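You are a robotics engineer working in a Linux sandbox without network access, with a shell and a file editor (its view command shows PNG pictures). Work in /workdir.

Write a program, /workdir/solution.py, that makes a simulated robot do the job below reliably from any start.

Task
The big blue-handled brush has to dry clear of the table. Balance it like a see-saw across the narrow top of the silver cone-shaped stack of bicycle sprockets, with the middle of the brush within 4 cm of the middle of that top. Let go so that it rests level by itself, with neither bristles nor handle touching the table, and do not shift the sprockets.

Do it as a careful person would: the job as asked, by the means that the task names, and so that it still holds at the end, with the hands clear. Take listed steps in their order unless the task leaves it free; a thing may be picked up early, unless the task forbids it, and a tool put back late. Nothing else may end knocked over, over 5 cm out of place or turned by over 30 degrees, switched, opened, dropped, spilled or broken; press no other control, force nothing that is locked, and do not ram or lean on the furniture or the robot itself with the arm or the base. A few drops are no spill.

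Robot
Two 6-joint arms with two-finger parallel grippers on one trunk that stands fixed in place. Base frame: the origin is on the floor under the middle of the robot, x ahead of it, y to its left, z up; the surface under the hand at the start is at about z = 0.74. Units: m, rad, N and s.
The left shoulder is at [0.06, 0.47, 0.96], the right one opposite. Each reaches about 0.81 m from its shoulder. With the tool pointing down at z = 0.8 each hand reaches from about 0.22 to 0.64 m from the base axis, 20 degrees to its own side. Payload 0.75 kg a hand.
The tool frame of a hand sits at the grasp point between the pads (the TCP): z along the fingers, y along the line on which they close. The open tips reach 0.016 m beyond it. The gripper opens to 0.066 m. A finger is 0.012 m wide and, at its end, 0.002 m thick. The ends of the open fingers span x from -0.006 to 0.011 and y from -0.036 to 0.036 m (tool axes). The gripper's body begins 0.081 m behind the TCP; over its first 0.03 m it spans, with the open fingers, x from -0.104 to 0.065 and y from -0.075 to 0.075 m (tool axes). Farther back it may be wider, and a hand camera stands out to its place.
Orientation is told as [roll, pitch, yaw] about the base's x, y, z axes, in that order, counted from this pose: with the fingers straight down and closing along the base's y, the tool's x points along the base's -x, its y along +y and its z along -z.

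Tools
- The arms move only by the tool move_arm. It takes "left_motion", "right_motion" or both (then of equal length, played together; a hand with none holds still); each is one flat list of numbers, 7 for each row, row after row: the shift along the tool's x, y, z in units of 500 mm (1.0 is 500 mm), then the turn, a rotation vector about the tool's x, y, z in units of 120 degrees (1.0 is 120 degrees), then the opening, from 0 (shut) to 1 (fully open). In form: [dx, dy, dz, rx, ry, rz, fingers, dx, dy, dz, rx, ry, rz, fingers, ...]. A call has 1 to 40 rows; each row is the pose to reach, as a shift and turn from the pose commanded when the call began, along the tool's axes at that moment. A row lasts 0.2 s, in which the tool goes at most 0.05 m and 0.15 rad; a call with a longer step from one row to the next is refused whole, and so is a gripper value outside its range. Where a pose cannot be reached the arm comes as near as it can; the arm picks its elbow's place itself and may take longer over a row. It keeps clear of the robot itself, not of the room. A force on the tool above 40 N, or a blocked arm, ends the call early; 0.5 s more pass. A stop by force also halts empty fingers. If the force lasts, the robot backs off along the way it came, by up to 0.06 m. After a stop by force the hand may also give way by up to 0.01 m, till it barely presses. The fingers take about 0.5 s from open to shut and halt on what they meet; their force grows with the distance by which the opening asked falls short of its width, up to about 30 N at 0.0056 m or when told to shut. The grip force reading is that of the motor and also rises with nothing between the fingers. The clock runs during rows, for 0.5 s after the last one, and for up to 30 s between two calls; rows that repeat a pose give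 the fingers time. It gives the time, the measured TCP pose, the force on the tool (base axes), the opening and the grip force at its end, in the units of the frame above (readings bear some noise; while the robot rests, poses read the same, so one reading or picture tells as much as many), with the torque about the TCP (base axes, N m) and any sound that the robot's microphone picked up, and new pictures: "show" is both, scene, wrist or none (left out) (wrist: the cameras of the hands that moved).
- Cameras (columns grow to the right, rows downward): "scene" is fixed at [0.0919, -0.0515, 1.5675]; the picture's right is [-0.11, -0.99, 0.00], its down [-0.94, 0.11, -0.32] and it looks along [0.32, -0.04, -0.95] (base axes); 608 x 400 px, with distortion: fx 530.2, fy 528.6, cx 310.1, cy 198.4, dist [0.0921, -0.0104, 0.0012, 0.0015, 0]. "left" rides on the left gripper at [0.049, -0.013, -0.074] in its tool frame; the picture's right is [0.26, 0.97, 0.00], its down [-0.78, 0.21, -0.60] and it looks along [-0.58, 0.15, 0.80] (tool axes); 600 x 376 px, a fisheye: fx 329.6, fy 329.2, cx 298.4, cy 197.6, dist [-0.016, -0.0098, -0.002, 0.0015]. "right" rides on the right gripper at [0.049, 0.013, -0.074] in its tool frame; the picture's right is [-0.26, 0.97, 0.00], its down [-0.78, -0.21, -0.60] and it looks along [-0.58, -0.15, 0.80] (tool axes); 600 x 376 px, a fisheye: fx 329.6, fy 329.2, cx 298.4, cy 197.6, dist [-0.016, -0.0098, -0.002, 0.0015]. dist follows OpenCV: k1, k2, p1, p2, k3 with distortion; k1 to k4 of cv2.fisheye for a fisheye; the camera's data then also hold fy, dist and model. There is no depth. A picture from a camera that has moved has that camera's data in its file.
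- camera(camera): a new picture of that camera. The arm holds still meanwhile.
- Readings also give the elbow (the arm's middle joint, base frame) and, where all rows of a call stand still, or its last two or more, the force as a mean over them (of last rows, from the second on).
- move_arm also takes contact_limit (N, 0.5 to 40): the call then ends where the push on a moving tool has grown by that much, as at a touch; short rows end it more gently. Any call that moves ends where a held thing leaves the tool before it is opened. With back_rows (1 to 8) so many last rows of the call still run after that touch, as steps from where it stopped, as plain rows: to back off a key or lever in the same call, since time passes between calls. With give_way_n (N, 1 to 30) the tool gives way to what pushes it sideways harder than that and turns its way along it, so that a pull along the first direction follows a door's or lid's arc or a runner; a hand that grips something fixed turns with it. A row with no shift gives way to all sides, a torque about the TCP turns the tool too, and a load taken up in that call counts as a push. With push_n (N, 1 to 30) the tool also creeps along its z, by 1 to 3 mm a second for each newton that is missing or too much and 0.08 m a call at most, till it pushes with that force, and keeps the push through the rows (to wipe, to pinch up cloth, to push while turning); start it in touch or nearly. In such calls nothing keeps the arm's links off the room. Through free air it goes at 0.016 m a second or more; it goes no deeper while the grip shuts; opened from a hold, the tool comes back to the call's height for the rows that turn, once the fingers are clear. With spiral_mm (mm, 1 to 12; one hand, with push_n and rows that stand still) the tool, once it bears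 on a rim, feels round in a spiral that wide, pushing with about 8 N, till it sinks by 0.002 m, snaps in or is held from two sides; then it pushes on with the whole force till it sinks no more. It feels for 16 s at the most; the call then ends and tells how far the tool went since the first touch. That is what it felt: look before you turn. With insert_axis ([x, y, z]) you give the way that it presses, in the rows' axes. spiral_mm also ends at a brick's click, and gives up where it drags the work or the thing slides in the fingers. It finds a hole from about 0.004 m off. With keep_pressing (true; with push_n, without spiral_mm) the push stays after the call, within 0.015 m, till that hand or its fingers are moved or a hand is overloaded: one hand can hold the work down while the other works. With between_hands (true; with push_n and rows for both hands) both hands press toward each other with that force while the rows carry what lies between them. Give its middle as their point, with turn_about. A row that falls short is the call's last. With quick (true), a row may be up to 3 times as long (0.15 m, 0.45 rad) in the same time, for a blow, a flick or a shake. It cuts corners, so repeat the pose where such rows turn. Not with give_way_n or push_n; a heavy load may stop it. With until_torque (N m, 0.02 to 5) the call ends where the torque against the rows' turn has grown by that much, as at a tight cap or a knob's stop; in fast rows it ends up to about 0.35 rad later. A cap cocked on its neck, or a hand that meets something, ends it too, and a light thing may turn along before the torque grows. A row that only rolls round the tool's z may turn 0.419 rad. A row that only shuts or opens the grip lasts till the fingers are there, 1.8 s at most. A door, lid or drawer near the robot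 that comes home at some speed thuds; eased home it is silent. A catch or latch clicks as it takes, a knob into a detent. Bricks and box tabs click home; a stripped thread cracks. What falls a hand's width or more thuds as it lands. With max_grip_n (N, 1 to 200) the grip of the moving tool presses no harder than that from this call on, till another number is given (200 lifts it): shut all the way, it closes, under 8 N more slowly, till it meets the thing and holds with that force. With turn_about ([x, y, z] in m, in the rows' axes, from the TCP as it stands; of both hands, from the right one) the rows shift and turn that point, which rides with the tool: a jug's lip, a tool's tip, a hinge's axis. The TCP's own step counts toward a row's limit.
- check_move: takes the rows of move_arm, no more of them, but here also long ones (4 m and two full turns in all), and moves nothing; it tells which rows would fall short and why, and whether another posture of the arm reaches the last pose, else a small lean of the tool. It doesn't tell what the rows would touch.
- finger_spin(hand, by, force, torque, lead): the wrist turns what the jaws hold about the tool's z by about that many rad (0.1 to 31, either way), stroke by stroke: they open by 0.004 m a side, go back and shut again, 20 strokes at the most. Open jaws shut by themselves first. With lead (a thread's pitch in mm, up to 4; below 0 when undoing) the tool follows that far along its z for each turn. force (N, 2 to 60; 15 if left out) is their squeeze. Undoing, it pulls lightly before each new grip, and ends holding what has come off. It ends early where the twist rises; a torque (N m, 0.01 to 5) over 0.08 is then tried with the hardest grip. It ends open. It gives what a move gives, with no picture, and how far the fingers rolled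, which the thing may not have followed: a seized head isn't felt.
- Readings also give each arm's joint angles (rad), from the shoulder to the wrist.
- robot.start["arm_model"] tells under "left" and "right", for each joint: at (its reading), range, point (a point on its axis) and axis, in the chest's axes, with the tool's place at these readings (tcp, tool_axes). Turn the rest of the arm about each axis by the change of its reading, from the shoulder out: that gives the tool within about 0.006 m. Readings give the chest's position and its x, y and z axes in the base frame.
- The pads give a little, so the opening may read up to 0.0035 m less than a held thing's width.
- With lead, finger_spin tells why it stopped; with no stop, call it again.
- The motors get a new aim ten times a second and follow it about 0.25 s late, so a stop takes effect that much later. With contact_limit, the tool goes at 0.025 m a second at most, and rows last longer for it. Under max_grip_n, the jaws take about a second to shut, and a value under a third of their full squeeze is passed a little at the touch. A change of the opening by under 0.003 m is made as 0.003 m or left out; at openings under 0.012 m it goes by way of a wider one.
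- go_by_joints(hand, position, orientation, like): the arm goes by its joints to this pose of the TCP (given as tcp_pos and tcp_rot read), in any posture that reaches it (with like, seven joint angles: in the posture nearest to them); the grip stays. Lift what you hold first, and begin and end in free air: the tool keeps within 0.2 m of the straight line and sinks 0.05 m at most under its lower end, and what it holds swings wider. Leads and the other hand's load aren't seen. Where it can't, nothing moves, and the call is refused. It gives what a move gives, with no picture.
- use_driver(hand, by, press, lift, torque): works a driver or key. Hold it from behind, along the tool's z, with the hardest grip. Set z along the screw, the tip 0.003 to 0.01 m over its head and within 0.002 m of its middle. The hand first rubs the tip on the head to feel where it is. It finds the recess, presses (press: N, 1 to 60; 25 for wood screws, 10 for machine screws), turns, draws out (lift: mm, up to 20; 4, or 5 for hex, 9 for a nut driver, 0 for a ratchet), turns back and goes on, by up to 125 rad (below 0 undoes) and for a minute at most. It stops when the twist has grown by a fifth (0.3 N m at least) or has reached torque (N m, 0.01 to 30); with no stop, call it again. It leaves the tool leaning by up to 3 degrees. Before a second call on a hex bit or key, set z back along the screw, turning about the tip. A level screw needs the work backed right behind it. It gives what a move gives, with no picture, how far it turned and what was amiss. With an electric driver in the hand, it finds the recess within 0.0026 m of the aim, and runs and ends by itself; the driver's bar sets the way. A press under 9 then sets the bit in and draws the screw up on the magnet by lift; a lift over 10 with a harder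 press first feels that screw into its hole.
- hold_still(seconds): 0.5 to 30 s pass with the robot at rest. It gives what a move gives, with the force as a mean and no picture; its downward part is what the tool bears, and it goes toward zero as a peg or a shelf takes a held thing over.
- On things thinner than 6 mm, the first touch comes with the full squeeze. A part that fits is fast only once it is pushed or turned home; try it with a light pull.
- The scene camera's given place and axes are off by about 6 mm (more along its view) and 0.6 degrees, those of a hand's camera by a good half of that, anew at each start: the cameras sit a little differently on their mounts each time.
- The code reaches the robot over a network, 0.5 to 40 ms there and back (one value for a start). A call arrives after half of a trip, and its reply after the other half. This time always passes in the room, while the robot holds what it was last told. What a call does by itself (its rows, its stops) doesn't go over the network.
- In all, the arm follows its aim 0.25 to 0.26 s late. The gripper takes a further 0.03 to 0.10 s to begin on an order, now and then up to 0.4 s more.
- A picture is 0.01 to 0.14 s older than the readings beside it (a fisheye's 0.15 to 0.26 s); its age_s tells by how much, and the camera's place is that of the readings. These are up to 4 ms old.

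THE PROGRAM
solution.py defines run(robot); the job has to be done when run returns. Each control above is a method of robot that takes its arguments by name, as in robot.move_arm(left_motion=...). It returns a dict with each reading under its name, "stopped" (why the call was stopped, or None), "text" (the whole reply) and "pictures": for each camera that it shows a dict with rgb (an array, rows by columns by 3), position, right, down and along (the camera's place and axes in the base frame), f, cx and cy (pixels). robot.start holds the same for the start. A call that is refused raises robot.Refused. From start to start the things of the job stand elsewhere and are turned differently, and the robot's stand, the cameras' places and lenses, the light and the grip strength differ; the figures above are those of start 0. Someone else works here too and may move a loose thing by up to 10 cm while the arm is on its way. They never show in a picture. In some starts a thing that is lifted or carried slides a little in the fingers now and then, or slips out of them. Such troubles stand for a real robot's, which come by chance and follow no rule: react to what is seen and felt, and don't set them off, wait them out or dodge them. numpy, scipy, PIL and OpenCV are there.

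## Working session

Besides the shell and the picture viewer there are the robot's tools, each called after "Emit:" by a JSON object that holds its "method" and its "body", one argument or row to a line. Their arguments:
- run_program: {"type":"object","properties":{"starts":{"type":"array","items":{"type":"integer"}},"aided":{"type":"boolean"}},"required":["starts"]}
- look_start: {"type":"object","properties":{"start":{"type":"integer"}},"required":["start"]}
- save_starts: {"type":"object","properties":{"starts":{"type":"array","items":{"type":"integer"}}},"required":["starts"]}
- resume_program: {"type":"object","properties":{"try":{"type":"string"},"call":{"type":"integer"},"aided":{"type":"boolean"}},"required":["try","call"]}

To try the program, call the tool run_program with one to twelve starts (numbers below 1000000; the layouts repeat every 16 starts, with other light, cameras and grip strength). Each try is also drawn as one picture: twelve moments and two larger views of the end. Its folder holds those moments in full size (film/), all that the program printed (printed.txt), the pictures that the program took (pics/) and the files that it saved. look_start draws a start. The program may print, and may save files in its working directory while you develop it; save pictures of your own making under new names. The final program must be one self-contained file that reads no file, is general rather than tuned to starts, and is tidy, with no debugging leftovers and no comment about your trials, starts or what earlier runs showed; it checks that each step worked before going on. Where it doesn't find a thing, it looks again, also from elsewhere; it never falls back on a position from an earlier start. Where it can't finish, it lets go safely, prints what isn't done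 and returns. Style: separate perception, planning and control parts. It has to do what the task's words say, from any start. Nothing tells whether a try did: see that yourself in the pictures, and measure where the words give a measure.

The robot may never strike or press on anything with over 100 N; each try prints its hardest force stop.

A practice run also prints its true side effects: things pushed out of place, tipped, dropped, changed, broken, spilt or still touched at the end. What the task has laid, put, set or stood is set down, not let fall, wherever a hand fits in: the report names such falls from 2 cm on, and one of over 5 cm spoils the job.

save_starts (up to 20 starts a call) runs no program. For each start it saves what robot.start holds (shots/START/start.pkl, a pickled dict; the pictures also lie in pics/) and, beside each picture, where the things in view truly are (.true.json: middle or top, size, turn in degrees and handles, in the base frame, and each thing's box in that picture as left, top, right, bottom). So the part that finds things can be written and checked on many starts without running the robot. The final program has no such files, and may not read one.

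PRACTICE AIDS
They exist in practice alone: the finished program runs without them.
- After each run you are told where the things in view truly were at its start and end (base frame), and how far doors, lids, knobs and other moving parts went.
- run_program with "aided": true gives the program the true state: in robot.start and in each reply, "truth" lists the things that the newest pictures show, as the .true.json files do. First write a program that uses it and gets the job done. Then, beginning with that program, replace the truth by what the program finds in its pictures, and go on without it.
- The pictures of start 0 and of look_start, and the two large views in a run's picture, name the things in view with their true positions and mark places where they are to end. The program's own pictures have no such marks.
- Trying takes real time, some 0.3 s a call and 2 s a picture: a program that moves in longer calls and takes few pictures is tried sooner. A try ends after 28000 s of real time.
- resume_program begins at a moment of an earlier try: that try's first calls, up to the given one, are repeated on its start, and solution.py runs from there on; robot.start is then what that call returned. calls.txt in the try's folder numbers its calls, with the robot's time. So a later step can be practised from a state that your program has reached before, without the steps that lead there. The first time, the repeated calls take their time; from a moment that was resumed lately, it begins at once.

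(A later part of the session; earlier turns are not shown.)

Emit:
{"method": "run_program", "body": {
  "starts": [13,23,1,4,5,6,7,8,11,12,14,15],
  "aided": true
}}

```text
start 13: the program ran to its end; ended at 75 s after 54 calls; force stops 0; side effects: none; picture: runs/012_start13/film.png
truly, at the start (base frame, m): degreasing brush middle [0.31, -0.193, 0.748], turned -117.0 degrees; freewheel middle [0.31, 0.151, 0.757], turned 28.0 degrees; freewheel sprockets middle [0.31, 0.151, 0.752], turned to 0.0 degrees (shut 0.0, open 360.0); zip slider middle [0.558, -0.237, 0.765], slid to 0.0 (shut 0.0, open 0.197); grease brush middle [0.33, 0.27, 0.746], turned -10.0 degrees; handlebar display middle [0.533, -0.131, 0.767], turned -90.0 degrees; plus key middle [0.516, -0.104, 0.785], slid to -0.0 (shut 0.0, open 0.002); power key middle [0.503, -0.106, 0.771], slid to -0.0 (shut 0.0, open 0.002); minus key middle [0.49, -0.108, 0.757], slid to -0.0 (shut 0.0, open 0.002); case lid middle [0.668, -0.312, 0.78], turned to -0.0 degrees (shut 0.0, open 170.0); display lead middle [0.523, -0.011, 0.752]; zip case middle [0.668, -0.312, 0.754], turned -78.0 degrees; display plug middle [0.525, 0.346, 0.744], turned 180.0 degrees; hose clamp middle [0.699, -0.161, 0.75], turned -90.0 degrees; axle plate middle [0.701, -0.167, 0.742], turned -90.0 degrees; hose clamp middle [0.669, -0.096, 0.75], turned -90.0 degrees
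truly, at the end (base frame, m): degreasing brush middle [0.306, 0.154, 0.782], turned -53.0 degrees; freewheel middle [0.31, 0.151, 0.757], turned 28.0 degrees; grease brush middle [0.33, 0.27, 0.746], turned -10.0 degrees; display plug middle [0.525, 0.346, 0.744], turned 180.0 degrees; zip slider middle [0.558, -0.237, 0.765], slid to 0.0 (shut 0.0, open 0.197); freewheel sprockets middle [0.31, 0.151, 0.752], turned to 0.0 degrees (shut 0.0, open 360.0); case lid middle [0.668, -0.312, 0.78], turned to -0.0 degrees (shut 0.0, open 170.0); zip case middle [0.668, -0.312, 0.754], turned -78.0 degrees; handlebar display middle [0.533, -0.131, 0.767], turned -90.0 degrees; cut-off brake middle [0.568, -0.758, 0.756], turned -90.0 degrees; minus key middle [0.49, -0.108, 0.757], slid to -0.0 (shut 0.0, open 0.002); power key middle [0.503, -0.106, 0.771], slid to -0.0 (shut 0.0, open 0.002); plus key middle [0.516, -0.104, 0.785], slid to -0.0 (shut 0.0, open 0.002)
truly, parts that move: freewheel sprockets turns from 0 (shut) to 360 (open) degrees: 0 at the start, 0 to 0 on the way, 0 at the end; zip slider slides from 0 (shut) to 197 (open) mm: 0 at the start, 0 to 0 on the way, 0 at the end; plus key slides from 0 (shut) to 2 (open) mm: -0 at the start, -0 to -0 on the way, -0 at the end; power key slides from 0 (shut) to 2 (open) mm: -0 at the start, -0 to -0 on the way, -0 at the end; minus key slides from 0 (shut) to 2 (open) mm: -0 at the start, -0 to -0 on the way, -0 at the end; case lid turns from 0 (shut) to 170 (open) degrees: -0 at the start, -0 to -0 on the way, -0 at the end; throttle grip turns from 0 (shut) to 65 (open) degrees: -0 at the start, -0 to -0 on the way, -0 at the end; right clamp screw turns from 0 (shut) to 360 (open) degrees: -0 at the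 start, -0 to -0 on the way, -0 at the end
Done: the brush rests level on the sprocket stack.

start 23: the program ran to its end; ended at 412 s after 261 calls; force stops 0; side effects: wash brush tipped; picture: runs/012_start23/film.png
truly, at the start (base frame, m): degreasing brush middle [0.298, -0.107, 0.748], turned -28.0 degrees; freewheel middle [0.302, 0.19, 0.757], turned 30.0 degrees; freewheel sprockets middle [0.302, 0.19, 0.752], turned to 0.0 degrees (shut 0.0, open 360.0); grease brush middle [0.38, 0.27, 0.746], turned -10.0 degrees; plus key middle [0.566, -0.104, 0.785], slid to -0.0 (shut 0.0, open 0.002); power key middle [0.553, -0.106, 0.771], slid to -0.0 (shut 0.0, open 0.002); minus key middle [0.54, -0.108, 0.757], slid to -0.0 (shut 0.0, open 0.002); handlebar display middle [0.583, -0.131, 0.767], turned -90.0 degrees; display lead middle [0.573, -0.011, 0.752]; display plug middle [0.575, 0.346, 0.744], turned 180.0 degrees; zip slider middle [0.608, -0.237, 0.765], slid to 0.0 (shut 0.0, open 0.197); throttle grip middle [0.654, -0.019, 0.76], turned to -0.0 degrees (shut 0.0, open 65.0); throttle lead middle [0.714, 0.202, 0.744]; hose clamp middle [0.719, -0.096, 0.75], turned -90.0 degrees; torque arm middle [0.728, -0.085, 0.742], turned -90.0 degrees; twist throttle middle [0.73, -0.015, 0.761], turned -78.0 degrees
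truly, at the end (base frame, m): degreasing brush middle [0.281, 0.115, 0.764], turned 0.0 degrees; freewheel middle [0.302, 0.19, 0.757], turned 30.0 degrees; grease brush middle [0.38, 0.27, 0.746], turned -10.0 degrees; freewheel sprockets middle [0.302, 0.19, 0.752], turned to 0.0 degrees (shut 0.0, open 360.0); handlebar display middle [0.583, -0.131, 0.767], turned -90.0 degrees; case lid middle [0.718, -0.312, 0.78], turned to -0.0 degrees (shut 0.0, open 170.0)
truly, parts that move: freewheel sprockets turns from 0 (shut) to 360 (open) degrees: 0 at the start, 0 to 0 on the way, 0 at the end; plus key slides from 0 (shut) to 2 (open) mm: -0 at the start, -0 to -0 on the way, -0 at the end; power key slides from 0 (shut) to 2 (open) mm: -0 at the start, -0 to -0 on the way, -0 at the end; minus key slides from 0 (shut) to 2 (open) mm: -0 at the start, -0 to -0 on the way, -0 at the end; zip slider slides from 0 (shut) to 197 (open) mm: 0 at the start, 0 to 0 on the way, 0 at the end; throttle grip turns from 0 (shut) to 65 (open) degrees: -0 at the start, -0 to -0 on the way, -0 at the end; case lid turns from 0 (shut) to 170 (open) degrees: -0 at the start, -0 to -0 on the way, -0 at the end; right clamp screw turns from 0 (shut) to 360 (open) degrees: -0 at the start, -0 to -0 on the way, -0 at the end
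Looking again: the brush has moved.
Looking again: the left arm stopped (stopped in row 15 (left hand): the held thing left the tool; the commanded pose is now the measured one).
Looking again: the brush is not to be seen.
Looking again: the brush is not to be seen.
Looking again: the brush is not to be seen.
Looking again: the brush is not to be seen.
Looking again: the brush is not to be seen.
Looking again: the brush is not to be seen.
Looking again: the brush is not to be seen.
Looking again: the brush is not to be seen.
Looking again: the brush is not to be seen.
Not done: the brush is not balanced on the sprocket stack.

start 1: the program ran to its end; ended at 54 s after 35 calls; force stops 0; side effects: none; picture: runs/012_start1/film.png
truly, at the start (base frame, m): degreasing brush middle [0.345, -0.159, 0.748], turned -15.0 degrees; freewheel middle [0.38, 0.075, 0.757], turned 46.0 degrees; freewheel sprockets middle [0.38, 0.075, 0.752], turned to 0.0 degrees (shut 0.0, open 360.0); grease brush middle [0.38, 0.22, 0.746], turned -10.0 degrees; plus key middle [0.566, -0.154, 0.785], slid to -0.0 (shut 0.0, open 0.002); power key middle [0.553, -0.156, 0.771], slid to -0.0 (shut 0.0, open 0.002); minus key middle [0.54, -0.157, 0.757], slid to -0.0 (shut 0.0, open 0.002); handlebar display middle [0.583, -0.181, 0.767], turned -90.0 degrees; display lead middle [0.573, -0.061, 0.752]; zip slider middle [0.608, -0.287, 0.765], slid to 0.0 (shut 0.0, open 0.197); display plug middle [0.575, 0.296, 0.744], turned 180.0 degrees; throttle grip middle [0.654, -0.069, 0.76], turned to -0.0 degrees (shut 0.0, open 65.0); throttle lead middle [0.714, 0.153, 0.744]; case lid middle [0.718, -0.362, 0.78], turned to -0.0 degrees (shut 0.0, open 170.0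); twist throttle middle [0.73, -0.065, 0.761], turned -78.0 degrees; hose clamp middle [0.719, -0.146, 0.75], turned -90.0 degrees
truly, at the end (base frame, m): degreasing brush middle [0.382, 0.08, 0.782], turned -91.0 degrees; freewheel middle [0.38, 0.075, 0.757], turned 46.0 degrees; grease brush middle [0.38, 0.22, 0.746], turned -10.0 degrees; display plug middle [0.575, 0.296, 0.744], turned 180.0 degrees; zip slider middle [0.608, -0.287, 0.765], slid to 0.0 (shut 0.0, open 0.197); handlebar display middle [0.583, -0.181, 0.767], turned -90.0 degrees; minus key middle [0.54, -0.157, 0.757], slid to -0.0 (shut 0.0, open 0.002); power key middle [0.553, -0.156, 0.771], slid to -0.0 (shut 0.0, open 0.002); plus key middle [0.566, -0.154, 0.785], slid to -0.0 (shut 0.0, open 0.002); case lid middle [0.718, -0.362, 0.78], turned to -0.0 degrees (shut 0.0, open 170.0); freewheel sprockets middle [0.38, 0.075, 0.752], turned to -0.0 degrees (shut 0.0, open 360.0); zip case middle [0.718, -0.362, 0.754], turned -78.0 degrees
truly, parts that move: freewheel sprockets turns from 0 (shut) to 360 (open) degrees: 0 at the start, 0 to 0 on the way, -0 at the end; plus key slides from 0 (shut) to 2 (open) mm: -0 at the start, -0 to -0 on the way, -0 at the end; power key slides from 0 (shut) to 2 (open) mm: -0 at the start, -0 to -0 on the way, -0 at the end; minus key slides from 0 (shut) to 2 (open) mm: -0 at the start, -0 to -0 on the way, -0 at the end; zip slider slides from 0 (shut) to 197 (open) mm: 0 at the start, 0 to 0 on the way, 0 at the end; throttle grip turns from 0 (shut) to 65 (open) degrees: -0 at the start, -0 to -0 on the way, -0 at the end; case lid turns from 0 (shut) to 170 (open) degrees: -0 at the start, -0 to -0 on the way, -0 at the end; right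 clamp screw turns from 0 (shut) to 360 (open) degrees: -0 at the start, -0 to -0 on the way, -0 at the end
Looking again: the brush is not where it was.
Done: the brush rests level on the sprocket stack.

start 4: the program ran to its end; ended at 93 s after 67 calls; force stops 0; side effects: none; picture: runs/012_start4/film.png
truly, at the start (base frame, m): degreasing brush middle [0.414, -0.235, 0.748], turned -48.0 degrees; freewheel middle [0.445, 0.073, 0.757], turned 119.0 degrees; freewheel sprockets middle [0.445, 0.073, 0.752], turned to 0.0 degrees (shut 0.0, open 360.0); grease brush middle [0.43, 0.22, 0.746], turned -10.0 degrees; minus key middle [0.59, -0.157, 0.757], slid to -0.0 (shut 0.0, open 0.002); power key middle [0.603, -0.156, 0.771], slid to -0.0 (shut 0.0, open 0.002); plus key middle [0.616, -0.154, 0.785], slid to -0.0 (shut 0.0, open 0.002); handlebar display middle [0.633, -0.181, 0.767], turned -90.0 degrees; display lead middle [0.623, -0.061, 0.752]; zip slider middle [0.658, -0.287, 0.765], slid to 0.0 (shut 0.0, open 0.197); display plug middle [0.625, 0.296, 0.744], turned 180.0 degrees; throttle grip middle [0.704, -0.069, 0.76], turned to -0.0 degrees (shut 0.0, open 65.0); throttle lead middle [0.764, 0.153, 0.744]; case lid middle [0.768, -0.362, 0.78], turned to -0.0 degrees (shut 0.0, open 170.0)
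truly, at the end (base frame, m): degreasing brush middle [0.442, 0.076, 0.782], turned -47.0 degrees; freewheel middle [0.445, 0.073, 0.757], turned 119.0 degrees; grease brush middle [0.43, 0.22, 0.746], turned -10.0 degrees; display plug middle [0.625, 0.296, 0.744], turned 180.0 degrees; zip slider middle [0.658, -0.287, 0.765], slid to 0.0 (shut 0.0, open 0.197); handlebar display middle [0.633, -0.181, 0.767], turned -90.0 degrees; minus key middle [0.59, -0.157, 0.757], slid to -0.0 (shut 0.0, open 0.002)
truly, parts that move: freewheel sprockets turns from 0 (shut) to 360 (open) degrees: 0 at the start, 0 to 0 on the way, -0 at the end; minus key slides from 0 (shut) to 2 (open) mm: -0 at the start, -0 to -0 on the way, -0 at the end; power key slides from 0 (shut) to 2 (open) mm: -0 at the start, -0 to -0 on the way, -0 at the end; plus key slides from 0 (shut) to 2 (open) mm: -0 at the start, -0 to -0 on the way, -0 at the end; zip slider slides from 0 (shut) to 197 (open) mm: 0 at the start, 0 to 0 on the way, 0 at the end; throttle grip turns from 0 (shut) to 65 (open) degrees: -0 at the start, -0 to -0 on the way, -0 at the end; case lid turns from 0 (shut) to 170 (open) degrees: -0 at the start, -0 to -0 on the way, -0 at the end; left clamp band turns from 0 (shut) to 15 (open) degrees: -0 at the start, -0 to -0 on the way, -0 at the end
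Looking again: the brush has moved.
Done: the brush rests level on the sprocket stack.

start 5: the program ran to its end; ended at 82 s after 60 calls; force stops 0; side effects: none; picture: runs/012_start5/film.png
truly, at the start (base frame, m): degreasing brush middle [0.402, -0.209, 0.748], turned 49.0 degrees; freewheel middle [0.432, 0.119, 0.757], turned 69.0 degrees; freewheel sprockets middle [0.432, 0.119, 0.752], turned to 0.0 degrees (shut 0.0, open 360.0); zip slider middle [0.608, -0.187, 0.765], slid to 0.0 (shut 0.0, open 0.197); handlebar display middle [0.583, -0.081, 0.767], turned -90.0 degrees; plus key middle [0.566, -0.054, 0.785], slid to -0.0 (shut 0.0, open 0.002); power key middle [0.553, -0.056, 0.771], slid to -0.0 (shut 0.0, open 0.002); minus key middle [0.54, -0.057, 0.757], slid to -0.0 (shut 0.0, open 0.002); grease brush middle [0.38, 0.32, 0.746], turned -10.0 degrees; display lead middle [0.573, 0.039, 0.752]; case lid middle [0.718, -0.262, 0.78], turned to -0.0 degrees (shut 0.0, open 170.0); zip case middle [0.718, -0.262, 0.754], turned -78.0 degrees; throttle grip middle [0.654, 0.031, 0.76], turned to -0.0 degrees (shut 0.0, open 65.0); hose clamp middle [0.749, -0.111, 0.75], turned -90.0 degrees; hose clamp middle [0.719, -0.046, 0.75], turned -90.0 degrees; torque arm middle [0.752, -0.1, 0.742], turned -90.0 degrees
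truly, at the end (base frame, m): degreasing brush middle [0.432, 0.122, 0.782], turned -71.0 degrees; freewheel middle [0.432, 0.119, 0.757], turned 69.0 degrees; grease brush middle [0.38, 0.32, 0.746], turned -10.0 degrees; display plug middle [0.575, 0.396, 0.744], turned 180.0 degrees; freewheel sprockets middle [0.432, 0.119, 0.752], turned to -0.0 degrees (shut 0.0, open 360.0); cut-off brake middle [0.618, -0.708, 0.756], turned -90.0 degrees; zip slider middle [0.608, -0.187, 0.765], slid to 0.0 (shut 0.0, open 0.197)
truly, parts that move: freewheel sprockets turns from 0 (shut) to 360 (open) degrees: 0 at the start, 0 to 0 on the way, -0 at the end; zip slider slides from 0 (shut) to 197 (open) mm: 0 at the start, 0 to 0 on the way, 0 at the end; plus key slides from 0 (shut) to 2 (open) mm: -0 at the start, -0 to -0 on the way, -0 at the end; power key slides from 0 (shut) to 2 (open) mm: -0 at the start, -0 to -0 on the way, -0 at the end; minus key slides from 0 (shut) to 2 (open) mm: -0 at the start, -0 to -0 on the way, -0 at the end; case lid turns from 0 (shut) to 170 (open) degrees: -0 at the start, -0 to -0 on the way, -0 at the end; throttle grip turns from 0 (shut) to 65 (open) degrees: -0 at the start, -0 to -0 on the way, -0 at the end; left clamp screw turns from 0 (shut) to 360 (open) degrees: 0 at the start, 0 to 0 on the way, 0 at the end
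Done: the brush rests level on the sprocket stack.

start 6: the program ran to its end; ended at 88 s after 59 calls; force stops 0; side effects: none; picture: runs/012_start6/film.png
truly, at the start (base frame, m): degreasing brush middle [0.327, -0.065, 0.748], turned 163.0 degrees; freewheel middle [0.406, 0.19, 0.757], turned 18.0 degrees; freewheel sprockets middle [0.406, 0.19, 0.752], turned to 0.0 degrees (shut 0.0, open 360.0); grease brush middle [0.38, 0.32, 0.746], turned -10.0 degrees; minus key middle [0.54, -0.058, 0.757], slid to -0.0 (shut 0.0, open 0.002); power key middle [0.553, -0.056, 0.771], slid to -0.0 (shut 0.0, open 0.002); plus key middle [0.566, -0.054, 0.785], slid to -0.0 (shut 0.0, open 0.002); handlebar display middle [0.583, -0.081, 0.767], turned -90.0 degrees; display lead middle [0.573, 0.039, 0.752]; display plug middle [0.575, 0.396, 0.744], turned 180.0 degrees; zip slider middle [0.608, -0.187, 0.765], slid to 0.0 (shut 0.0, open 0.197); throttle grip middle [0.654, 0.031, 0.76], turned to -0.0 degrees (shut 0.0, open 65.0); throttle lead middle [0.714, 0.252, 0.744]
truly, at the end (base frame, m): degreasing brush middle [0.408, 0.192, 0.782], turned -46.0 degrees; freewheel middle [0.406, 0.19, 0.757], turned 18.0 degrees; grease brush middle [0.38, 0.32, 0.746], turned -10.0 degrees; display plug middle [0.575, 0.396, 0.744], turned 180.0 degrees; freewheel sprockets middle [0.406, 0.19, 0.752], turned to 0.0 degrees (shut 0.0, open 360.0); zip slider middle [0.608, -0.187, 0.765], slid to 0.0 (shut 0.0, open 0.197)
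truly, parts that move: freewheel sprockets turns from 0 (shut) to 360 (open) degrees: 0 at the start, 0 to 0 on the way, 0 at the end; minus key slides from 0 (shut) to 2 (open) mm: -0 at the start, -0 to -0 on the way, -0 at the end; power key slides from 0 (shut) to 2 (open) mm: -0 at the start, -0 to -0 on the way, -0 at the end; plus key slides from 0 (shut) to 2 (open) mm: -0 at the start, -0 to -0 on the way, -0 at the end; zip slider slides from 0 (shut) to 197 (open) mm: 0 at the start, 0 to 0 on the way, 0 at the end; throttle grip turns from 0 (shut) to 65 (open) degrees: -0 at the start, -0 to -0 on the way, -0 at the end; case lid turns from 0 (shut) to 170 (open) degrees: -0 at the start, -0 to -0 on the way, -0 at the end; left clamp band turns from 0 (shut) to 15 (open) degrees: -0 at the start, -0 to -0 on the way, -0 at the end
Done: the brush rests level on the sprocket stack.

start 7: the program ran to its end; ended at 76 s after 57 calls; force stops 0; side effects: none; picture: runs/012_start7/film.png
truly, at the start (base frame, m): degreasing brush middle [0.298, -0.107, 0.748], turned -28.0 degrees; freewheel middle [0.302, 0.19, 0.757], turned 30.0 degrees; freewheel sprockets middle [0.302, 0.19, 0.752], turned to 0.0 degrees (shut 0.0, open 360.0); grease brush middle [0.38, 0.27, 0.746], turned -10.0 degrees; plus key middle [0.566, -0.104, 0.785], slid to -0.0 (shut 0.0, open 0.002); power key middle [0.553, -0.106, 0.771], slid to -0.0 (shut 0.0, open 0.002); minus key middle [0.54, -0.107, 0.757], slid to -0.0 (shut 0.0, open 0.002); handlebar display middle [0.583, -0.131, 0.767], turned -90.0 degrees; display lead middle [0.573, -0.011, 0.752]; zip slider middle [0.608, -0.237, 0.765], slid to 0.0 (shut 0.0, open 0.197); throttle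 grip middle [0.654, -0.019, 0.76], turned to -0.0 degrees (shut 0.0, open 65.0); display plug middle [0.575, 0.346, 0.744], turned 180.0 degrees
truly, at the end (base frame, m): degreasing brush middle [0.299, 0.194, 0.782], turned -60.0 degrees; freewheel middle [0.302, 0.19, 0.757], turned 30.0 degrees; grease brush middle [0.38, 0.27, 0.746], turned -10.0 degrees; display plug middle [0.575, 0.346, 0.744], turned 180.0 degrees; freewheel sprockets middle [0.302, 0.19, 0.752], turned to -0.0 degrees (shut 0.0, open 360.0); zip slider middle [0.608, -0.237, 0.765], slid to 0.0 (shut 0.0, open 0.197); handlebar display middle [0.583, -0.131, 0.767], turned -90.0 degrees; case lid middle [0.718, -0.312, 0.78], turned to -0.0 degrees (shut 0.0, open 170.0)
truly, parts that move: freewheel sprockets turns from 0 (shut) to 360 (open) degrees: 0 at the start, 0 to 0 on the way, -0 at the end; plus key slides from 0 (shut) to 2 (open) mm: -0 at the start, -0 to -0 on the way, -0 at the end; power key slides from 0 (shut) to 2 (open) mm: -0 at the start, -0 to -0 on the way, -0 at the end; minus key slides from 0 (shut) to 2 (open) mm: -0 at the start, -0 to -0 on the way, -0 at the end; zip slider slides from 0 (shut) to 197 (open) mm: 0 at the start, 0 to 0 on the way, 0 at the end; throttle grip turns from 0 (shut) to 65 (open) degrees: -0 at the start, -0 to -0 on the way, -0 at the end; case lid turns from 0 (shut) to 170 (open) degrees: -0 at the start, -0 to -0 on the way, -0 at the end; left clamp band turns from 0 (shut) to 15 (open) degrees: -0 at the start, -0 to -0 on the way, -0 at the end
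Done: the brush rests level on the sprocket stack.

start 8: the program ran to its end; ended at 243 s after 119 calls; force stops 0; side effects: none; picture: runs/012_start8/film.png
truly, at the start (base frame, m): degreasing brush middle [0.28, -0.139, 0.748], turned -43.0 degrees; freewheel middle [0.315, 0.118, 0.757], turned -38.0 degrees; grease brush middle [0.38, 0.22, 0.746], turned -10.0 degrees; freewheel sprockets middle [0.315, 0.118, 0.752], turned to 0.0 degrees (shut 0.0, open 360.0); plus key middle [0.566, -0.154, 0.785], slid to -0.0 (shut 0.0, open 0.002); power key middle [0.553, -0.156, 0.771], slid to -0.0 (shut 0.0, open 0.002); minus key middle [0.54, -0.158, 0.757], slid to -0.0 (shut 0.0, open 0.002); display plug middle [0.575, 0.296, 0.744], turned 180.0 degrees; handlebar display middle [0.583, -0.181, 0.767], turned -90.0 degrees; display lead middle [0.573, -0.061, 0.752]; zip slider middle [0.608, -0.287, 0.765], slid to 0.0 (shut 0.0, open 0.197); throttle grip middle [0.654, -0.069, 0.76], turned to -0.0 degrees (shut 0.0, open 65.0); throttle lead middle [0.714, 0.152, 0.744]
truly, at the end (base frame, m): degreasing brush middle [0.278, -0.137, 0.748], turned -43.0 degrees; freewheel middle [0.315, 0.118, 0.757], turned -38.0 degrees; grease brush middle [0.38, 0.22, 0.746], turned -10.0 degrees; display plug middle [0.575, 0.296, 0.744], turned 180.0 degrees; freewheel sprockets middle [0.315, 0.118, 0.752], turned to 0.0 degrees (shut 0.0, open 360.0); handlebar display middle [0.583, -0.181, 0.767], turned -90.0 degrees; minus key middle [0.54, -0.158, 0.757], slid to -0.0 (shut 0.0, open 0.002); power key middle [0.553, -0.156, 0.771], slid to -0.0 (shut 0.0, open 0.002); plus key middle [0.566, -0.154, 0.785], slid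 to -0.0 (shut 0.0, open 0.002); case lid middle [0.718, -0.362, 0.78], turned to -0.0 degrees (shut 0.0, open 170.0); zip case middle [0.718, -0.362, 0.754], turned -78.0 degrees
truly, parts that move: freewheel sprockets turns from 0 (shut) to 360 (open) degrees: 0 at the start, 0 to 0 on the way, 0 at the end; plus key slides from 0 (shut) to 2 (open) mm: -0 at the start, -0 to -0 on the way, -0 at the end; power key slides from 0 (shut) to 2 (open) mm: -0 at the start, -0 to -0 on the way, -0 at the end; minus key slides from 0 (shut) to 2 (open) mm: -0 at the start, -0 to -0 on the way, -0 at the end; zip slider slides from 0 (shut) to 197 (open) mm: 0 at the start, 0 to 0 on the way, 0 at the end; throttle grip turns from 0 (shut) to 65 (open) degrees: -0 at the start, -0 to -0 on the way, -0 at the end; case lid turns from 0 (shut) to 170 (open) degrees: -0 at the start, -0 to -0 on the way, -0 at the end; left clamp band turns from 0 (shut) to 15 (open) degrees: -0 at the start, -0 to -0 on the way, -0 at the end
Looking again: the stack is not where it was.
Looking again: the stack is not where it was.
Looking again: the stack is not where it was.
Looking again: the stack is not where it was.
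Looking again: the stack is not where it was.
Looking again: the stack is not where it was.
Looking again: the stack is not where it was.
Looking again: the stack is not where it was.
Looking again: the stack is not where it was.
Looking again: the stack is not where it was.
Looking again: the stack is not where it was.
Looking again: the stack is not where it was.
Not done: the brush is not balanced on the sprocket stack.

start 11: the program ran to its end; ended at 55 s after 36 calls; force stops 0; side effects: none; picture: runs/012_start11/film.png
truly, at the start (base frame, m): degreasing brush middle [0.392, -0.232, 0.748], turned 155.0 degrees; freewheel middle [0.373, 0.012, 0.757], turned -46.0 degrees; freewheel sprockets middle [0.373, 0.012, 0.752], turned to 0.0 degrees (shut 0.0, open 360.0); grease brush middle [0.43, 0.22, 0.746], turned -10.0 degrees; display lead middle [0.623, -0.061, 0.752]; power key middle [0.603, -0.156, 0.771], slid to -0.0 (shut 0.0, open 0.002); plus key middle [0.616, -0.154, 0.785], slid to -0.0 (shut 0.0, open 0.002); minus key middle [0.59, -0.157, 0.757], slid to -0.0 (shut 0.0, open 0.002); throttle grip middle [0.704, -0.069, 0.76], turned to -0.0 degrees (shut 0.0, open 65.0); handlebar display middle [0.633, -0.181, 0.767], turned -90.0 degrees; display plug middle [0.625, 0.296, 0.744], turned 180.0 degrees; zip slider middle [0.658, -0.287, 0.765], slid to 0.0 (shut 0.0, open 0.197); throttle lead middle [0.764, 0.153, 0.744]; twist throttle middle [0.78, -0.065, 0.761], turned -78.0 degrees; torque arm middle [0.778, -0.135, 0.742], turned -90.0 degrees; hose clamp middle [0.769, -0.146, 0.75], turned -90.0 degrees
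truly, at the end (base frame, m): degreasing brush middle [0.375, 0.015, 0.782], turned -97.0 degrees; freewheel middle [0.373, 0.012, 0.757], turned -46.0 degrees; grease brush middle [0.43, 0.22, 0.746], turned -10.0 degrees; display plug middle [0.625, 0.296, 0.744], turned 180.0 degrees; zip slider middle [0.658, -0.287, 0.765], slid to 0.0 (shut 0.0, open 0.197); handlebar display middle [0.633, -0.181, 0.767], turned -90.0 degrees; minus key middle [0.59, -0.157, 0.757], slid to -0.0 (shut 0.0, open 0.002); power key middle [0.603, -0.156, 0.771], slid to -0.0 (shut 0.0, open 0.002); plus key middle [0.616, -0.154, 0.785], slid to -0.0 (shut 0.0, open 0.002)
truly, parts that move: freewheel sprockets turns from 0 (shut) to 360 (open) degrees: 0 at the start, 0 to 0 on the way, -0 at the end; power key slides from 0 (shut) to 2 (open) mm: -0 at the start, -0 to -0 on the way, -0 at the end; plus key slides from 0 (shut) to 2 (open) mm: -0 at the start, -0 to -0 on the way, -0 at the end; minus key slides from 0 (shut) to 2 (open) mm: -0 at the start, -0 to -0 on the way, -0 at the end; throttle grip turns from 0 (shut) to 65 (open) degrees: -0 at the start, -0 to -0 on the way, -0 at the end; zip slider slides from 0 (shut) to 197 (open) mm: 0 at the start, 0 to 0 on the way, 0 at the end; case lid turns from 0 (shut) to 170 (open) degrees: -0 at the start, -0 to -0 on the way, -0 at the end; left clamp screw turns from 0 (shut) to 360 (open) degrees: 0 at the start, 0 to 0 on the way, 0 at the end
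Done: the brush rests level on the sprocket stack.

start 12: the program ran to its end; ended at 47 s after 36 calls; force stops 0; side effects: none; picture: runs/012_start12/film.png
truly, at the start (base frame, m): degreasing brush middle [0.31, -0.143, 0.748], turned 33.0 degrees; freewheel middle [0.32, 0.064, 0.757], turned 35.0 degrees; zip slider middle [0.608, -0.187, 0.765], slid to 0.0 (shut 0.0, open 0.197); handlebar display middle [0.583, -0.081, 0.767], turned -90.0 degrees; freewheel sprockets middle [0.32, 0.064, 0.752], turned to -0.0 degrees (shut 0.0, open 360.0); plus key middle [0.566, -0.054, 0.785], slid to -0.0 (shut 0.0, open 0.002); power key middle [0.553, -0.056, 0.771], slid to -0.0 (shut 0.0, open 0.002); minus key middle [0.54, -0.058, 0.757], slid to -0.0 (shut 0.0, open 0.002); case lid middle [0.718, -0.262, 0.78], turned to -0.0 degrees (shut 0.0, open 170.0); zip case middle [0.718, -0.262, 0.754], turned -78.0 degrees; grease brush middle [0.38, 0.32, 0.746], turned -10.0 degrees; display lead middle [0.573, 0.039, 0.752]; hose clamp middle [0.749, -0.111, 0.75], turned -90.0 degrees; axle plate middle [0.751, -0.117, 0.742], turned -90.0 degrees; hose clamp middle [0.719, -0.046, 0.75], turned -90.0 degrees; right clamp band middle [0.769, -0.108, 0.75], turned to 0.0 degrees (shut 0.0, open 15.0)
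truly, at the end (base frame, m): degreasing brush middle [0.318, 0.072, 0.781], turned -85.0 degrees; freewheel middle [0.32, 0.064, 0.757], turned 35.0 degrees; grease brush middle [0.38, 0.32, 0.746], turned -10.0 degrees; display plug middle [0.575, 0.396, 0.744], turned 180.0 degrees; cut-off brake middle [0.618, -0.708, 0.756], turned -90.0 degrees; zip slider middle [0.608, -0.187, 0.765], slid to 0.0 (shut 0.0, open 0.197); freewheel sprockets middle [0.32, 0.064, 0.752], turned to 0.0 degrees (shut 0.0, open 360.0)
truly, parts that move: zip slider slides from 0 (shut) to 197 (open) mm: 0 at the start, 0 to 0 on the way, 0 at the end; freewheel sprockets turns from 0 (shut) to 360 (open) degrees: -0 at the start, -0 to -0 on the way, 0 at the end; plus key slides from 0 (shut) to 2 (open) mm: -0 at the start, -0 to -0 on the way, -0 at the end; power key slides from 0 (shut) to 2 (open) mm: -0 at the start, -0 to -0 on the way, -0 at the end; minus key slides from 0 (shut) to 2 (open) mm: -0 at the start, -0 to -0 on the way, -0 at the end; case lid turns from 0 (shut) to 170 (open) degrees: -0 at the start, -0 to -0 on the way, -0 at the end; right clamp band turns from 0 (shut) to 15 (open) degrees: 0 at the start, 0 to 0 on the way, 0 at the end; throttle grip turns from 0 (shut) to 65 (open) degrees: -0 at the start, -0 to -0 on the way, -0 at the end
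Done: the brush rests level on the sprocket stack.

start 14: the program ran to its end; ended at 188 s after 120 calls; force stops 0; side effects: none; picture: runs/012_start14/film.png
truly, at the start (base frame, m): degreasing brush middle [0.381, -0.104, 0.748], turned -68.0 degrees; freewheel middle [0.405, 0.137, 0.758], turned 3.0 degrees; freewheel sprockets middle [0.405, 0.137, 0.753], turned to 0.1 degrees (shut 0.0, open 360.0); plus key middle [0.516, -0.104, 0.785], slid to -0.0 (shut 0.0, open 0.002); power key middle [0.503, -0.106, 0.771], slid to -0.0 (shut 0.0, open 0.002); minus key middle [0.49, -0.107, 0.757], slid to -0.0 (shut 0.0, open 0.002); handlebar display middle [0.533, -0.131, 0.767], turned -90.0 degrees; grease brush middle [0.33, 0.27, 0.746], turned -10.0 degrees; display lead middle [0.523, -0.011, 0.752]; zip slider middle [0.558, -0.237, 0.765], slid to 0.0 (shut 0.0, open 0.197); throttle grip middle [0.604, -0.019, 0.76], turned to -0.0 degrees (shut 0.0, open 65.0); display plug middle [0.525, 0.346, 0.744], turned 180.0 degrees; throttle lead middle [0.664, 0.203, 0.744]; hose clamp middle [0.669, -0.096, 0.75], turned -90.0 degrees; torque arm middle [0.678, -0.085, 0.742], turned -90.0 degrees; axle plate middle [0.681, -0.106, 0.742], turned -90.0 degrees
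truly, at the end (base frame, m): degreasing brush middle [0.401, 0.139, 0.782], turned -21.0 degrees; freewheel middle [0.405, 0.137, 0.758], turned 1.0 degrees; grease brush middle [0.33, 0.27, 0.746], turned -10.0 degrees; display plug middle [0.525, 0.346, 0.744], turned 180.0 degrees; zip slider middle [0.558, -0.237, 0.765], slid to 0.0 (shut 0.0, open 0.197); freewheel sprockets middle [0.405, 0.137, 0.753], turned to 2.5 degrees (shut 0.0, open 360.0); case lid middle [0.668, -0.312, 0.78], turned to -0.0 degrees (shut 0.0, open 170.0); zip case middle [0.668, -0.312, 0.754], turned -78.0 degrees; handlebar display middle [0.533, -0.131, 0.767], turned -90.0 degrees; cut-off brake middle [0.568, -0.758, 0.756], turned -90.0 degrees; minus key middle [0.49, -0.107, 0.757], slid to -0.0 (shut 0.0, open 0.002); power key middle [0.503, -0.106, 0.771], slid to -0.0 (shut 0.0, open 0.002); plus key middle [0.516, -0.104, 0.785], slid to -0.0 (shut 0.0, open 0.002)
truly, parts that move: freewheel sprockets turns from 0 (shut) to 360 (open) degrees: 0.1 at the start, 0.1 to 2.5 on the way, 2.5 at the end; plus key slides from 0 (shut) to 2 (open) mm: -0 at the start, -0 to -0 on the way, -0 at the end; power key slides from 0 (shut) to 2 (open) mm: -0 at the start, -0 to -0 on the way, -0 at the end; minus key slides from 0 (shut) to 2 (open) mm: -0 at the start, -0 to -0 on the way, -0 at the end; zip slider slides from 0 (shut) to 197 (open) mm: 0 at the start, 0 to 0 on the way, 0 at the end; throttle grip turns from 0 (shut) to 65 (open) degrees: -0 at the start, -0 to -0 on the way, -0 at the end; left clamp band turns from 0 (shut) to 15 (open) degrees: -0 at the start, -0 to -0 on the way, -0 at the end; case lid turns from 0 (shut) to 170 (open) degrees: -0 at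 the start, -0 to -0 on the way, -0 at the end
Looking again: the right arm stopped (stopped in row 5 (right hand): the held thing left the tool; the commanded pose is now the measured one).
Looking again: the right arm stopped (stopped in row 1 (right hand): the held thing left the tool; the commanded pose is now the measured one).
Looking again: the brush has moved.
Done: the brush rests level on the sprocket stack.

start 15: the program ran to its end; ended at 46 s after 33 calls; force stops 0; side effects: none; picture: runs/012_start15/film.png
truly, at the start (base frame, m): degreasing brush middle [0.357, -0.259, 0.748], turned 147.0 degrees; freewheel middle [0.383, -0.029, 0.757], turned -169.0 degrees; freewheel sprockets middle [0.383, -0.029, 0.752], turned to 0.0 degrees (shut 0.0, open 360.0); minus key middle [0.54, -0.107, 0.757], slid to -0.0 (shut 0.0, open 0.002); zip slider middle [0.608, -0.237, 0.765], slid to 0.0 (shut 0.0, open 0.197); power key middle [0.553, -0.106, 0.771], slid to -0.0 (shut 0.0, open 0.002); plus key middle [0.566, -0.104, 0.785], slid to -0.0 (shut 0.0, open 0.002); display lead middle [0.573, -0.011, 0.752]; handlebar display middle [0.583, -0.131, 0.767], turned -90.0 degrees; grease brush middle [0.38, 0.27, 0.746], turned -10.0 degrees; case lid middle [0.718, -0.312, 0.78], turned to -0.0 degrees (shut 0.0, open 170.0); zip case middle [0.718, -0.312, 0.754], turned -78.0 degrees; throttle grip middle [0.654, -0.019, 0.76], turned to -0.0 degrees (shut 0.0, open 65.0)
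truly, at the end (base frame, m): degreasing brush middle [0.38, -0.037, 0.781], turned 59.0 degrees; freewheel middle [0.383, -0.029, 0.757], turned -169.0 degrees; grease brush middle [0.38, 0.27, 0.746], turned -10.0 degrees; display plug middle [0.575, 0.346, 0.744], turned 180.0 degrees; zip slider middle [0.608, -0.237, 0.765], slid to 0.0 (shut 0.0, open 0.197); handlebar display middle [0.583, -0.131, 0.767], turned -90.0 degrees; case lid middle [0.718, -0.312, 0.78], turned to -0.0 degrees (shut 0.0, open 170.0); minus key middle [0.54, -0.107, 0.757], slid to -0.0 (shut 0.0, open 0.002)
truly, parts that move: freewheel sprockets turns from 0 (shut) to 360 (open) degrees: 0 at the start, 0 to 0 on the way, -0 at the end; minus key slides from 0 (shut) to 2 (open) mm: -0 at the start, -0 to -0 on the way, -0 at the end; zip slider slides from 0 (shut) to 197 (open) mm: 0 at the start, 0 to 0 on the way, 0 at the end; power key slides from 0 (shut) to 2 (open) mm: -0 at the start, -0 to -0 on the way, -0 at the end; plus key slides from 0 (shut) to 2 (open) mm: -0 at the start, -0 to -0 on the way, -0 at the end; case lid turns from 0 (shut) to 170 (open) degrees: -0 at the start, -0 to -0 on the way, -0 at the end; throttle grip turns from 0 (shut) to 65 (open) degrees: -0 at the start, -0 to -0 on the way, -0 at the end; right clamp screw turns from 0 (shut) to 360 (open) degrees: -0 at the start, -0 to -0 on the way, -0 at the end
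Done: the brush rests level on the sprocket stack.
```

```bash
cd /workdir/dev; python3 rep.py 1 012_start23 | head -24 | cut -c1-170;  python3 rep.py 1 012_start8 | head -22| cut -c1-170; python3 rep.py 1 012_start14 | grep -v survey | cut -c1-170
```

```text
== 012_start23
  3 survey                 brush ok 0.95 163 pitch 0 err [-0.1  9.7  1.9] true z 0.748 p -0
  3 survey                 brush ok 0.94 162 pitch -0 err [-5.2 13.6 31.9] true z 0.748 p -0
  3 survey                 stack ok 1.00 120 rel [-129.6  261.1   -5.5] z 0.775 true [-135.9  264.1   26. ]
  5 inspect                brush ok 1.00 172 pitch -2 hand@[-57.   13.8  98.9] err [-1.8 -3.2  5.2] true z 0.748 p -0
  5 inspect                stack NO 0.95  19 rel [-133.7  257.1   23.5] z 0.774 true [-135.9  264.1   26. ]
 GRASP right (0.03, 1, 0.0) [ 2.9 -0.7 -3.7] 64
  8 _pk/pick/_line_up      brush NO 0.00   0 pitch -2 hand@[29.  -1.2 21.5] err [-36.8  86.8   5.2] true z 0.748 p -0
 11 survey                 brush ok 0.99 170 pitch 0 err [-1.4 10.2  2.1] true z 0.748 p -0
 11 survey                 brush ok 0.97 166 pitch -0 err [-7.3 17.1 31.9] true z 0.748 p -0
 11 survey                 stack ok 1.00 120 rel [-215.7  310.4   -6.4] z 0.775 true [-225.9  315.8   26. ]
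 13 inspect                brush ok 1.00 172 pitch -3 hand@[-61.6  12.9 102.7] err [-3.8  0.5  5.1] true z 0.748 p -0
 13 inspect                stack NO 0.72  21 rel [278.3  61.2  36.8] z 0.774 true [-225.9  315.8   26. ]
 GRASP right (0.03, 1, 0.26) [ 2.9 -0.7 -3.7] 64
 16 _pk/pick/_line_up      brush ok 1.00 107 pitch -1 hand@[18.7 10.  20.6] err [  0.9 -14.    4.1] true z 0.748 p -0
 19 _pk/pick/_line_up      brush ok 0.99  94 pitch -1 hand@[30.3 -0.4 23. ] err [  0.7 -14.9   3.2] true z 0.748 p -0
 21 _pk/pick/_line_up      brush ok 0.95  98 pitch -0 hand@[28.2 -2.6 -5.2] err [  3.2 -14.4   2.8] true z 0.748 p -0
 23 _pk/pick/_check_load   brush ok 0.94  95 pitch 1 hand@[28.3  0.7 -4.9] err [  3.5 -14.8   2.2] true z 0.748 p -0
 26 _pk/pick/_check_load   brush ok 0.95  91 pitch -1 hand@[28.4  0.7 -5.6] err [  0.5 -13.1   2.6] true z 0.809 p -0
 28 lay/_check_load        brush ok 0.93  92 pitch 1 hand@[27.5 -0.6 -5.6] err [  7.  -14.4   1.4] true z 0.808 p 4
 28 lay/_check_load        stack ok 1.00  28 rel [134.8  98.9 -37.2] z 0.773 true [140.  102.  -42.8]
 35 survey                 brush ok 0.94 161 pitch 0 err [2.  6.6 2.1] true z 0.748 p 0
 35 survey                 brush ok 0.95 163 pitch -0 err [-3.1  5.1 32. ] true z 0.748 p 0
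 35 survey                 stack ok 1.00 120 rel [145.4 102.   -4.9] z 0.775 true [140.8 104.5  26. ]
== 012_start8
  3 survey                 brush ok 0.95 164 pitch 0 err [-1.7  5.1  1.8] true z 0.748 p -0
  3 survey                 brush ok 0.98 169 pitch -0 err [-5.1  7.1 31.7] true z 0.748 p -0
  3 survey                 stack ok 0.97 117 rel [-144.2  212.1   -5. ] z 0.775 true [-149.7  211.8   26. ]
  6 inspect                brush ok 0.97 163 pitch 1 hand@[ 49.7  -3.2 100.4] err [6.6 0.2 4.3] true z 0.748 p -0
  6 inspect                stack NO 0.10  11 rel [ 79.2 159.1  25.1] z 0.778 true [-149.7  211.8   26. ]
 GRASP right (0.03, -1, 0.26) [ 7.1 -0.5 -4.4] 60
  9 _pk/pick/_line_up      brush ok 0.96 132 pitch 1 hand@[32.4  4.2 24. ] err [ 0.8 -1.7  2.7] true z 0.748 p -0
 11 _pk/pick/_line_up      brush ok 0.95 130 pitch 1 hand@[30.6 -0.4 20.4] err [ 0.8 -1.5  2.5] true z 0.748 p -0
 13 _pk/pick/_line_up      brush ok 0.89 125 pitch 1 hand@[29.1 -1.9 -6.2] err [ 2.  -1.3  3.4] true z 0.748 p -0
 15 _pk/pick/_check_load   brush ok 0.90 125 pitch 1 hand@[29.2 -0.3 -6.4] err [ 1.6 -0.9  3.5] true z 0.748 p -0
 18 _pk/pick/_check_load   brush ok 0.88 121 pitch 1 hand@[28.8 -0.3 -7.1] err [ 2.6 -1.4  3.1] true z 0.808 p -0
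 20 balance/_check_load    brush ok 0.94 130 pitch -0 hand@[28.4 -0.1 -6.1] err [ 3.6 -4.4  2. ] true z 0.807 p -2
 20 balance/_check_load    stack NO 0.95  19 rel [ 14.1  41.3 -35.4] z 0.774 true [ 13.2  40.9 -32.6]
 24 survey                 brush NO 
 24 survey                 brush NO 
 24 survey                 stack ok 0.98 118 rel [  3.2  36.7 -34.3] z 0.775 true [  63.4 -498.6  -32. ]
 28 balance/_check_load    brush ok 0.94 130 pitch -0 hand@[28.5  0.  -5.9] err [ 3.7 -5.   1.6] true z 0.808 p -1
 28 balance/_check_load    stack NO 0.32  25 rel [-455.6  187.5  -42.1] z 0.768 true [ 12.1  33.9 -33.8]
 32 survey                 brush NO 
 32 survey                 brush NO 
 32 survey                 stack ok 1.00 120 rel [  2.7  29.2 -34.8] z 0.775 true [  65.  -496.7  -28. ]
== 012_start14
  5 inspect                brush ok 1.00 169 pitch -2 hand@[-38.9   1.6 101.9] err [-4.3  9.2  6.7] true z 0.748 p -0
  5 inspect                stack NO 0.79  19 rel [117.3 133.   24.4] z 0.774 true [-214.5  112.5   28. ]
 GRASP right (0.03, 1, 0.0) [ 3.4 -2.7 -2.9] 63
  8 _pk/pick/_line_up      brush ok 1.00  97 pitch -1 hand@[28.3 -3.4 20.3] err [-0.   7.9  5.6] true z 0.748 p -0
 11 _pk/pick/_line_up      brush ok 1.00  99 pitch -1 hand@[29.2  3.1 -6.3] err [-0.1  7.6  5.6] true z 0.748 p -0
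 13 _pk/pick/_check_load   brush ok 1.00  99 pitch -1 hand@[28.9  0.1 -6.5] err [-0.3  6.7  5.5] true z 0.749 p -0
14 STOP move_arm:advance/_pk/pick/travel/_mv/move stopped in row 5 (right hand): the held thing left the tool; the commanded pose is now the measured one
 21 inspect                brush ok 1.00 172 pitch -1 hand@[-42.1   3.8 102.4] err [-4.6  9.5  6.8] true z 0.748 p -0
 21 inspect                stack NO 0.68  19 rel [113.6 130.4  23.8] z 0.774 true [-217.3  103.7   28. ]
 GRASP right (0.03, 1, -0.26) [ 3.5 -2.7 -3.3] 64
 25 _pk/pick/_line_up      brush ok 1.00 106 pitch -1 hand@[24.  -5.2 21.1] err [2.1 5.  6.3] true z 0.748 p -0
 27 _pk/pick/_line_up      brush ok 1.00 101 pitch -1 hand@[30.5 -1.1 21.6] err [2.4 5.2 6.4] true z 0.748 p -0
 29 _pk/pick/_line_up      brush ok 0.98  96 pitch -1 hand@[28.9  0.2 -4.2] err [2.7 4.7 5.7] true z 0.748 p -0
 31 _pk/pick/_check_load   brush ok 1.00  97 pitch -0 hand@[28.9 -0.3 -3.9] err [2.9 5.  4.9] true z 0.748 p -0
33 STOP move_arm:advance/_pk/pick/travel/_mv/move stopped in row 1 (right hand): the held thing left the tool; the commanded pose is now the measured one
 41 inspect                brush ok 1.00 172 pitch -1 hand@[-43.1   4.3 101.1] err [-4.7 10.1  6.6] true z 0.748 p -0
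 41 inspect                stack NO 0.25  13 rel [-114.5  151.2   18.4] z 0.774 true [-233.4   88.1   28. ]
 GRASP right (0.03, 1, 0.26) [ 3.5 -2.7 -3.3] 64
 44 _pk/pick/_line_up      brush ok 0.99  93 pitch -1 hand@[28.7 -4.6 24. ] err [-1.7  9.8  3.8] true z 0.748 p -0
 46 _pk/pick/_line_up      brush ok 0.99  95 pitch -2 hand@[29.   1.2 21.6] err [-1.9  9.9  3.6] true z 0.748 p -0
 48 _pk/pick/_line_up      brush ok 0.98 101 pitch -1 hand@[29.1  0.9 -5.2] err [-2.3  8.7  3.2] true z 0.748 p -0
 50 _pk/pick/_check_load   brush ok 0.98  98 pitch -1 hand@[29.5  0.3 -5.8] err [-2.4  8.1  3. ] true z 0.748 p -0
 53 _pk/pick/_check_load   brush ok 0.98  98 pitch -1 hand@[29.7  0.3 -6. ] err [-2.   8.5  3.5] true z 0.81 p -0
 56 lay/_check_load        brush ok 0.99  93 pitch 4 hand@[31.2 -0.5 -4.3] err [-3.6 -1.   5.1] true z 0.801 p 3
 56 lay/_check_load        stack NO 0.22  17 rel [ 396.4 -102.7  -70. ] z 0.766 true [180.6 -92.9 -33.5]
 65 inspect                brush ok 0.98 163 pitch 2 hand@[86.1 13.  99.1] err [1.5 7.2 5.2] true z 0.748 p 0
 65 inspect                stack ok 0.98  88 rel [175.7 -91.   24.5] z 0.783 true [177.  -92.6  28. ]
 GRASP left (0.03, -1, 0.26) [-1.2  0.7  0.7] 63
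 68 _pk/pick/_line_up      brush NO 0.10  13 pitch 2 hand@[31.6 -7.8 21.7] err [-1.3 95.2  6.6] true z 0.748 p 0
 74 inspect                brush ok 1.00 168 pitch 2 hand@[ 44.  -10.5 100.5] err [-2.7  6.7  5.9] true z 0.748 p 0
 74 inspect                stack NO 0.35  16 rel [   3.4 -221.2   17.6] z 0.772 true [268.8 -95.4  28. ]
 GRASP right (0.03, -1, 0.0) [ 3.5 -2.7 -3.3] 64
 77 _pk/pick/_line_up      brush ok 0.99 132 pitch 3 hand@[32.6 -0.9 22.4] err [-3.3  5.3  4.1] true z 0.748 p 0
 79 _pk/pick/_line_up      brush ok 0.89 117 pitch 3 hand@[32.2 -0.6 -6. ] err [-3.6  4.6  3.9] true z 0.748 p 0
 81 _pk/pick/_check_load   brush ok 0.93 122 pitch 3 hand@[31.5  0.5 -7.6] err [-3.9  4.9  4.2] true z 0.748 p 0
 84 _pk/pick/_check_load   brush ok 0.89 116 pitch 3 hand@[31.8  0.6 -6.9] err [-4.   4.5  3.7] true z 0.811 p 0
 87 lay/_check_load        brush ok 0.96 128 pitch 3 hand@[30.1  0.6 -4.9] err [-2.   5.2  4.5] true z 0.805 p 5
 87 lay/_check_load        stack ok 0.91  30 rel [-125.3  114.3  -24.6] z 0.778 true [-123.1  112.1  -17.5]
 96 inspect                brush ok 1.00 172 pitch -1 hand@[-44.8   0.5 102.1] err [ 0.2 10.4  6.6] true z 0.748 p -0
 96 inspect                stack ok 0.98 101 rel [-112.1  110.1   29. ] z 0.783 true [-116.   113.4   28. ]
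 GRASP left (0.03, 1, 0.26) [-1.2  0.7  0.7] 63
 99 _pk/pick/_line_up      brush ok 0.95  87 pitch -1 hand@[29.  -0.5 21.7] err [1.  9.2 3.6] true z 0.748 p -0
101 _pk/pick/_line_up      brush ok 0.99  98 pitch -0 hand@[28.6  0.2 -7.9] err [1.4 8.7 3.6] true z 0.748 p -0
103 _pk/pick/_check_load   brush ok 0.97  94 pitch -1 hand@[28.8 -0.3 -8.7] err [1.6 8.9 4.3] true z 0.748 p -0
106 _pk/pick/_check_load   brush ok 0.97  93 pitch -1 hand@[29.  -0.2 -8.9] err [1.3 9.  4.2] true z 0.807 p -0
108 balance/_check_load    brush ok 0.94  75 pitch 1 hand@[29.7 -0.9 -8.5] err [-2.   7.5  3.9] true z 0.805 p -0
108 balance/_check_load    stack ok 1.00  47 rel [  6.6  70.8 -29. ] z 0.780 true [  5.6  72.3 -29. ]
110 balance/_check_load    brush ok 0.89  86 pitch 0 hand@[29.5 -0.4 -8.9] err [-3.2  6.9  4.6] true z 0.804 p -0
110 balance/_check_load    stack ok 1.00  16 rel [  4.8   2.5 -28.8] z 0.780 true [  3.7   1.4 -28. ]
112 balance/_check_load    brush ok 0.88  85 pitch -0 hand@[29.6 -0.5 -8.8] err [-2.7  7.2  4.9] true z 0.79 p -0
112 balance/_check_load    stack ok 0.94  16 rel [  6.2  -1.5 -15.3] z 0.780 true [  6.1  -1.9 -14. ]
118 inspect                brush ok 0.99 171 pitch 3 hand@[-44.4   0.2 111.7] err [-5.1  7.3  5.8] true z 0.782 p 4
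118 inspect                stack ok 0.92  49 rel [ 5.6  0.7 -8.3] z 0.780 true [ 4.  -0.4 -6.3]Traceback (most recent call last):
  File "/workdir/dev/rep.py", line 37, in <module>
    for r in sys.argv[2:]: rep(r,int(sys.argv[1][0]),'p' in sys.argv[1])
                           ~~~^^^^^^^^^^^^^^^^^^^^^^^^^^^^^^^^^^^^^^^^^^
  File "/workdir/dev/rep.py", line 33, in rep
    if level: print(s)
              ~~~~~^^^
BrokenPipeError: [Errno 32] Broken pipe
```

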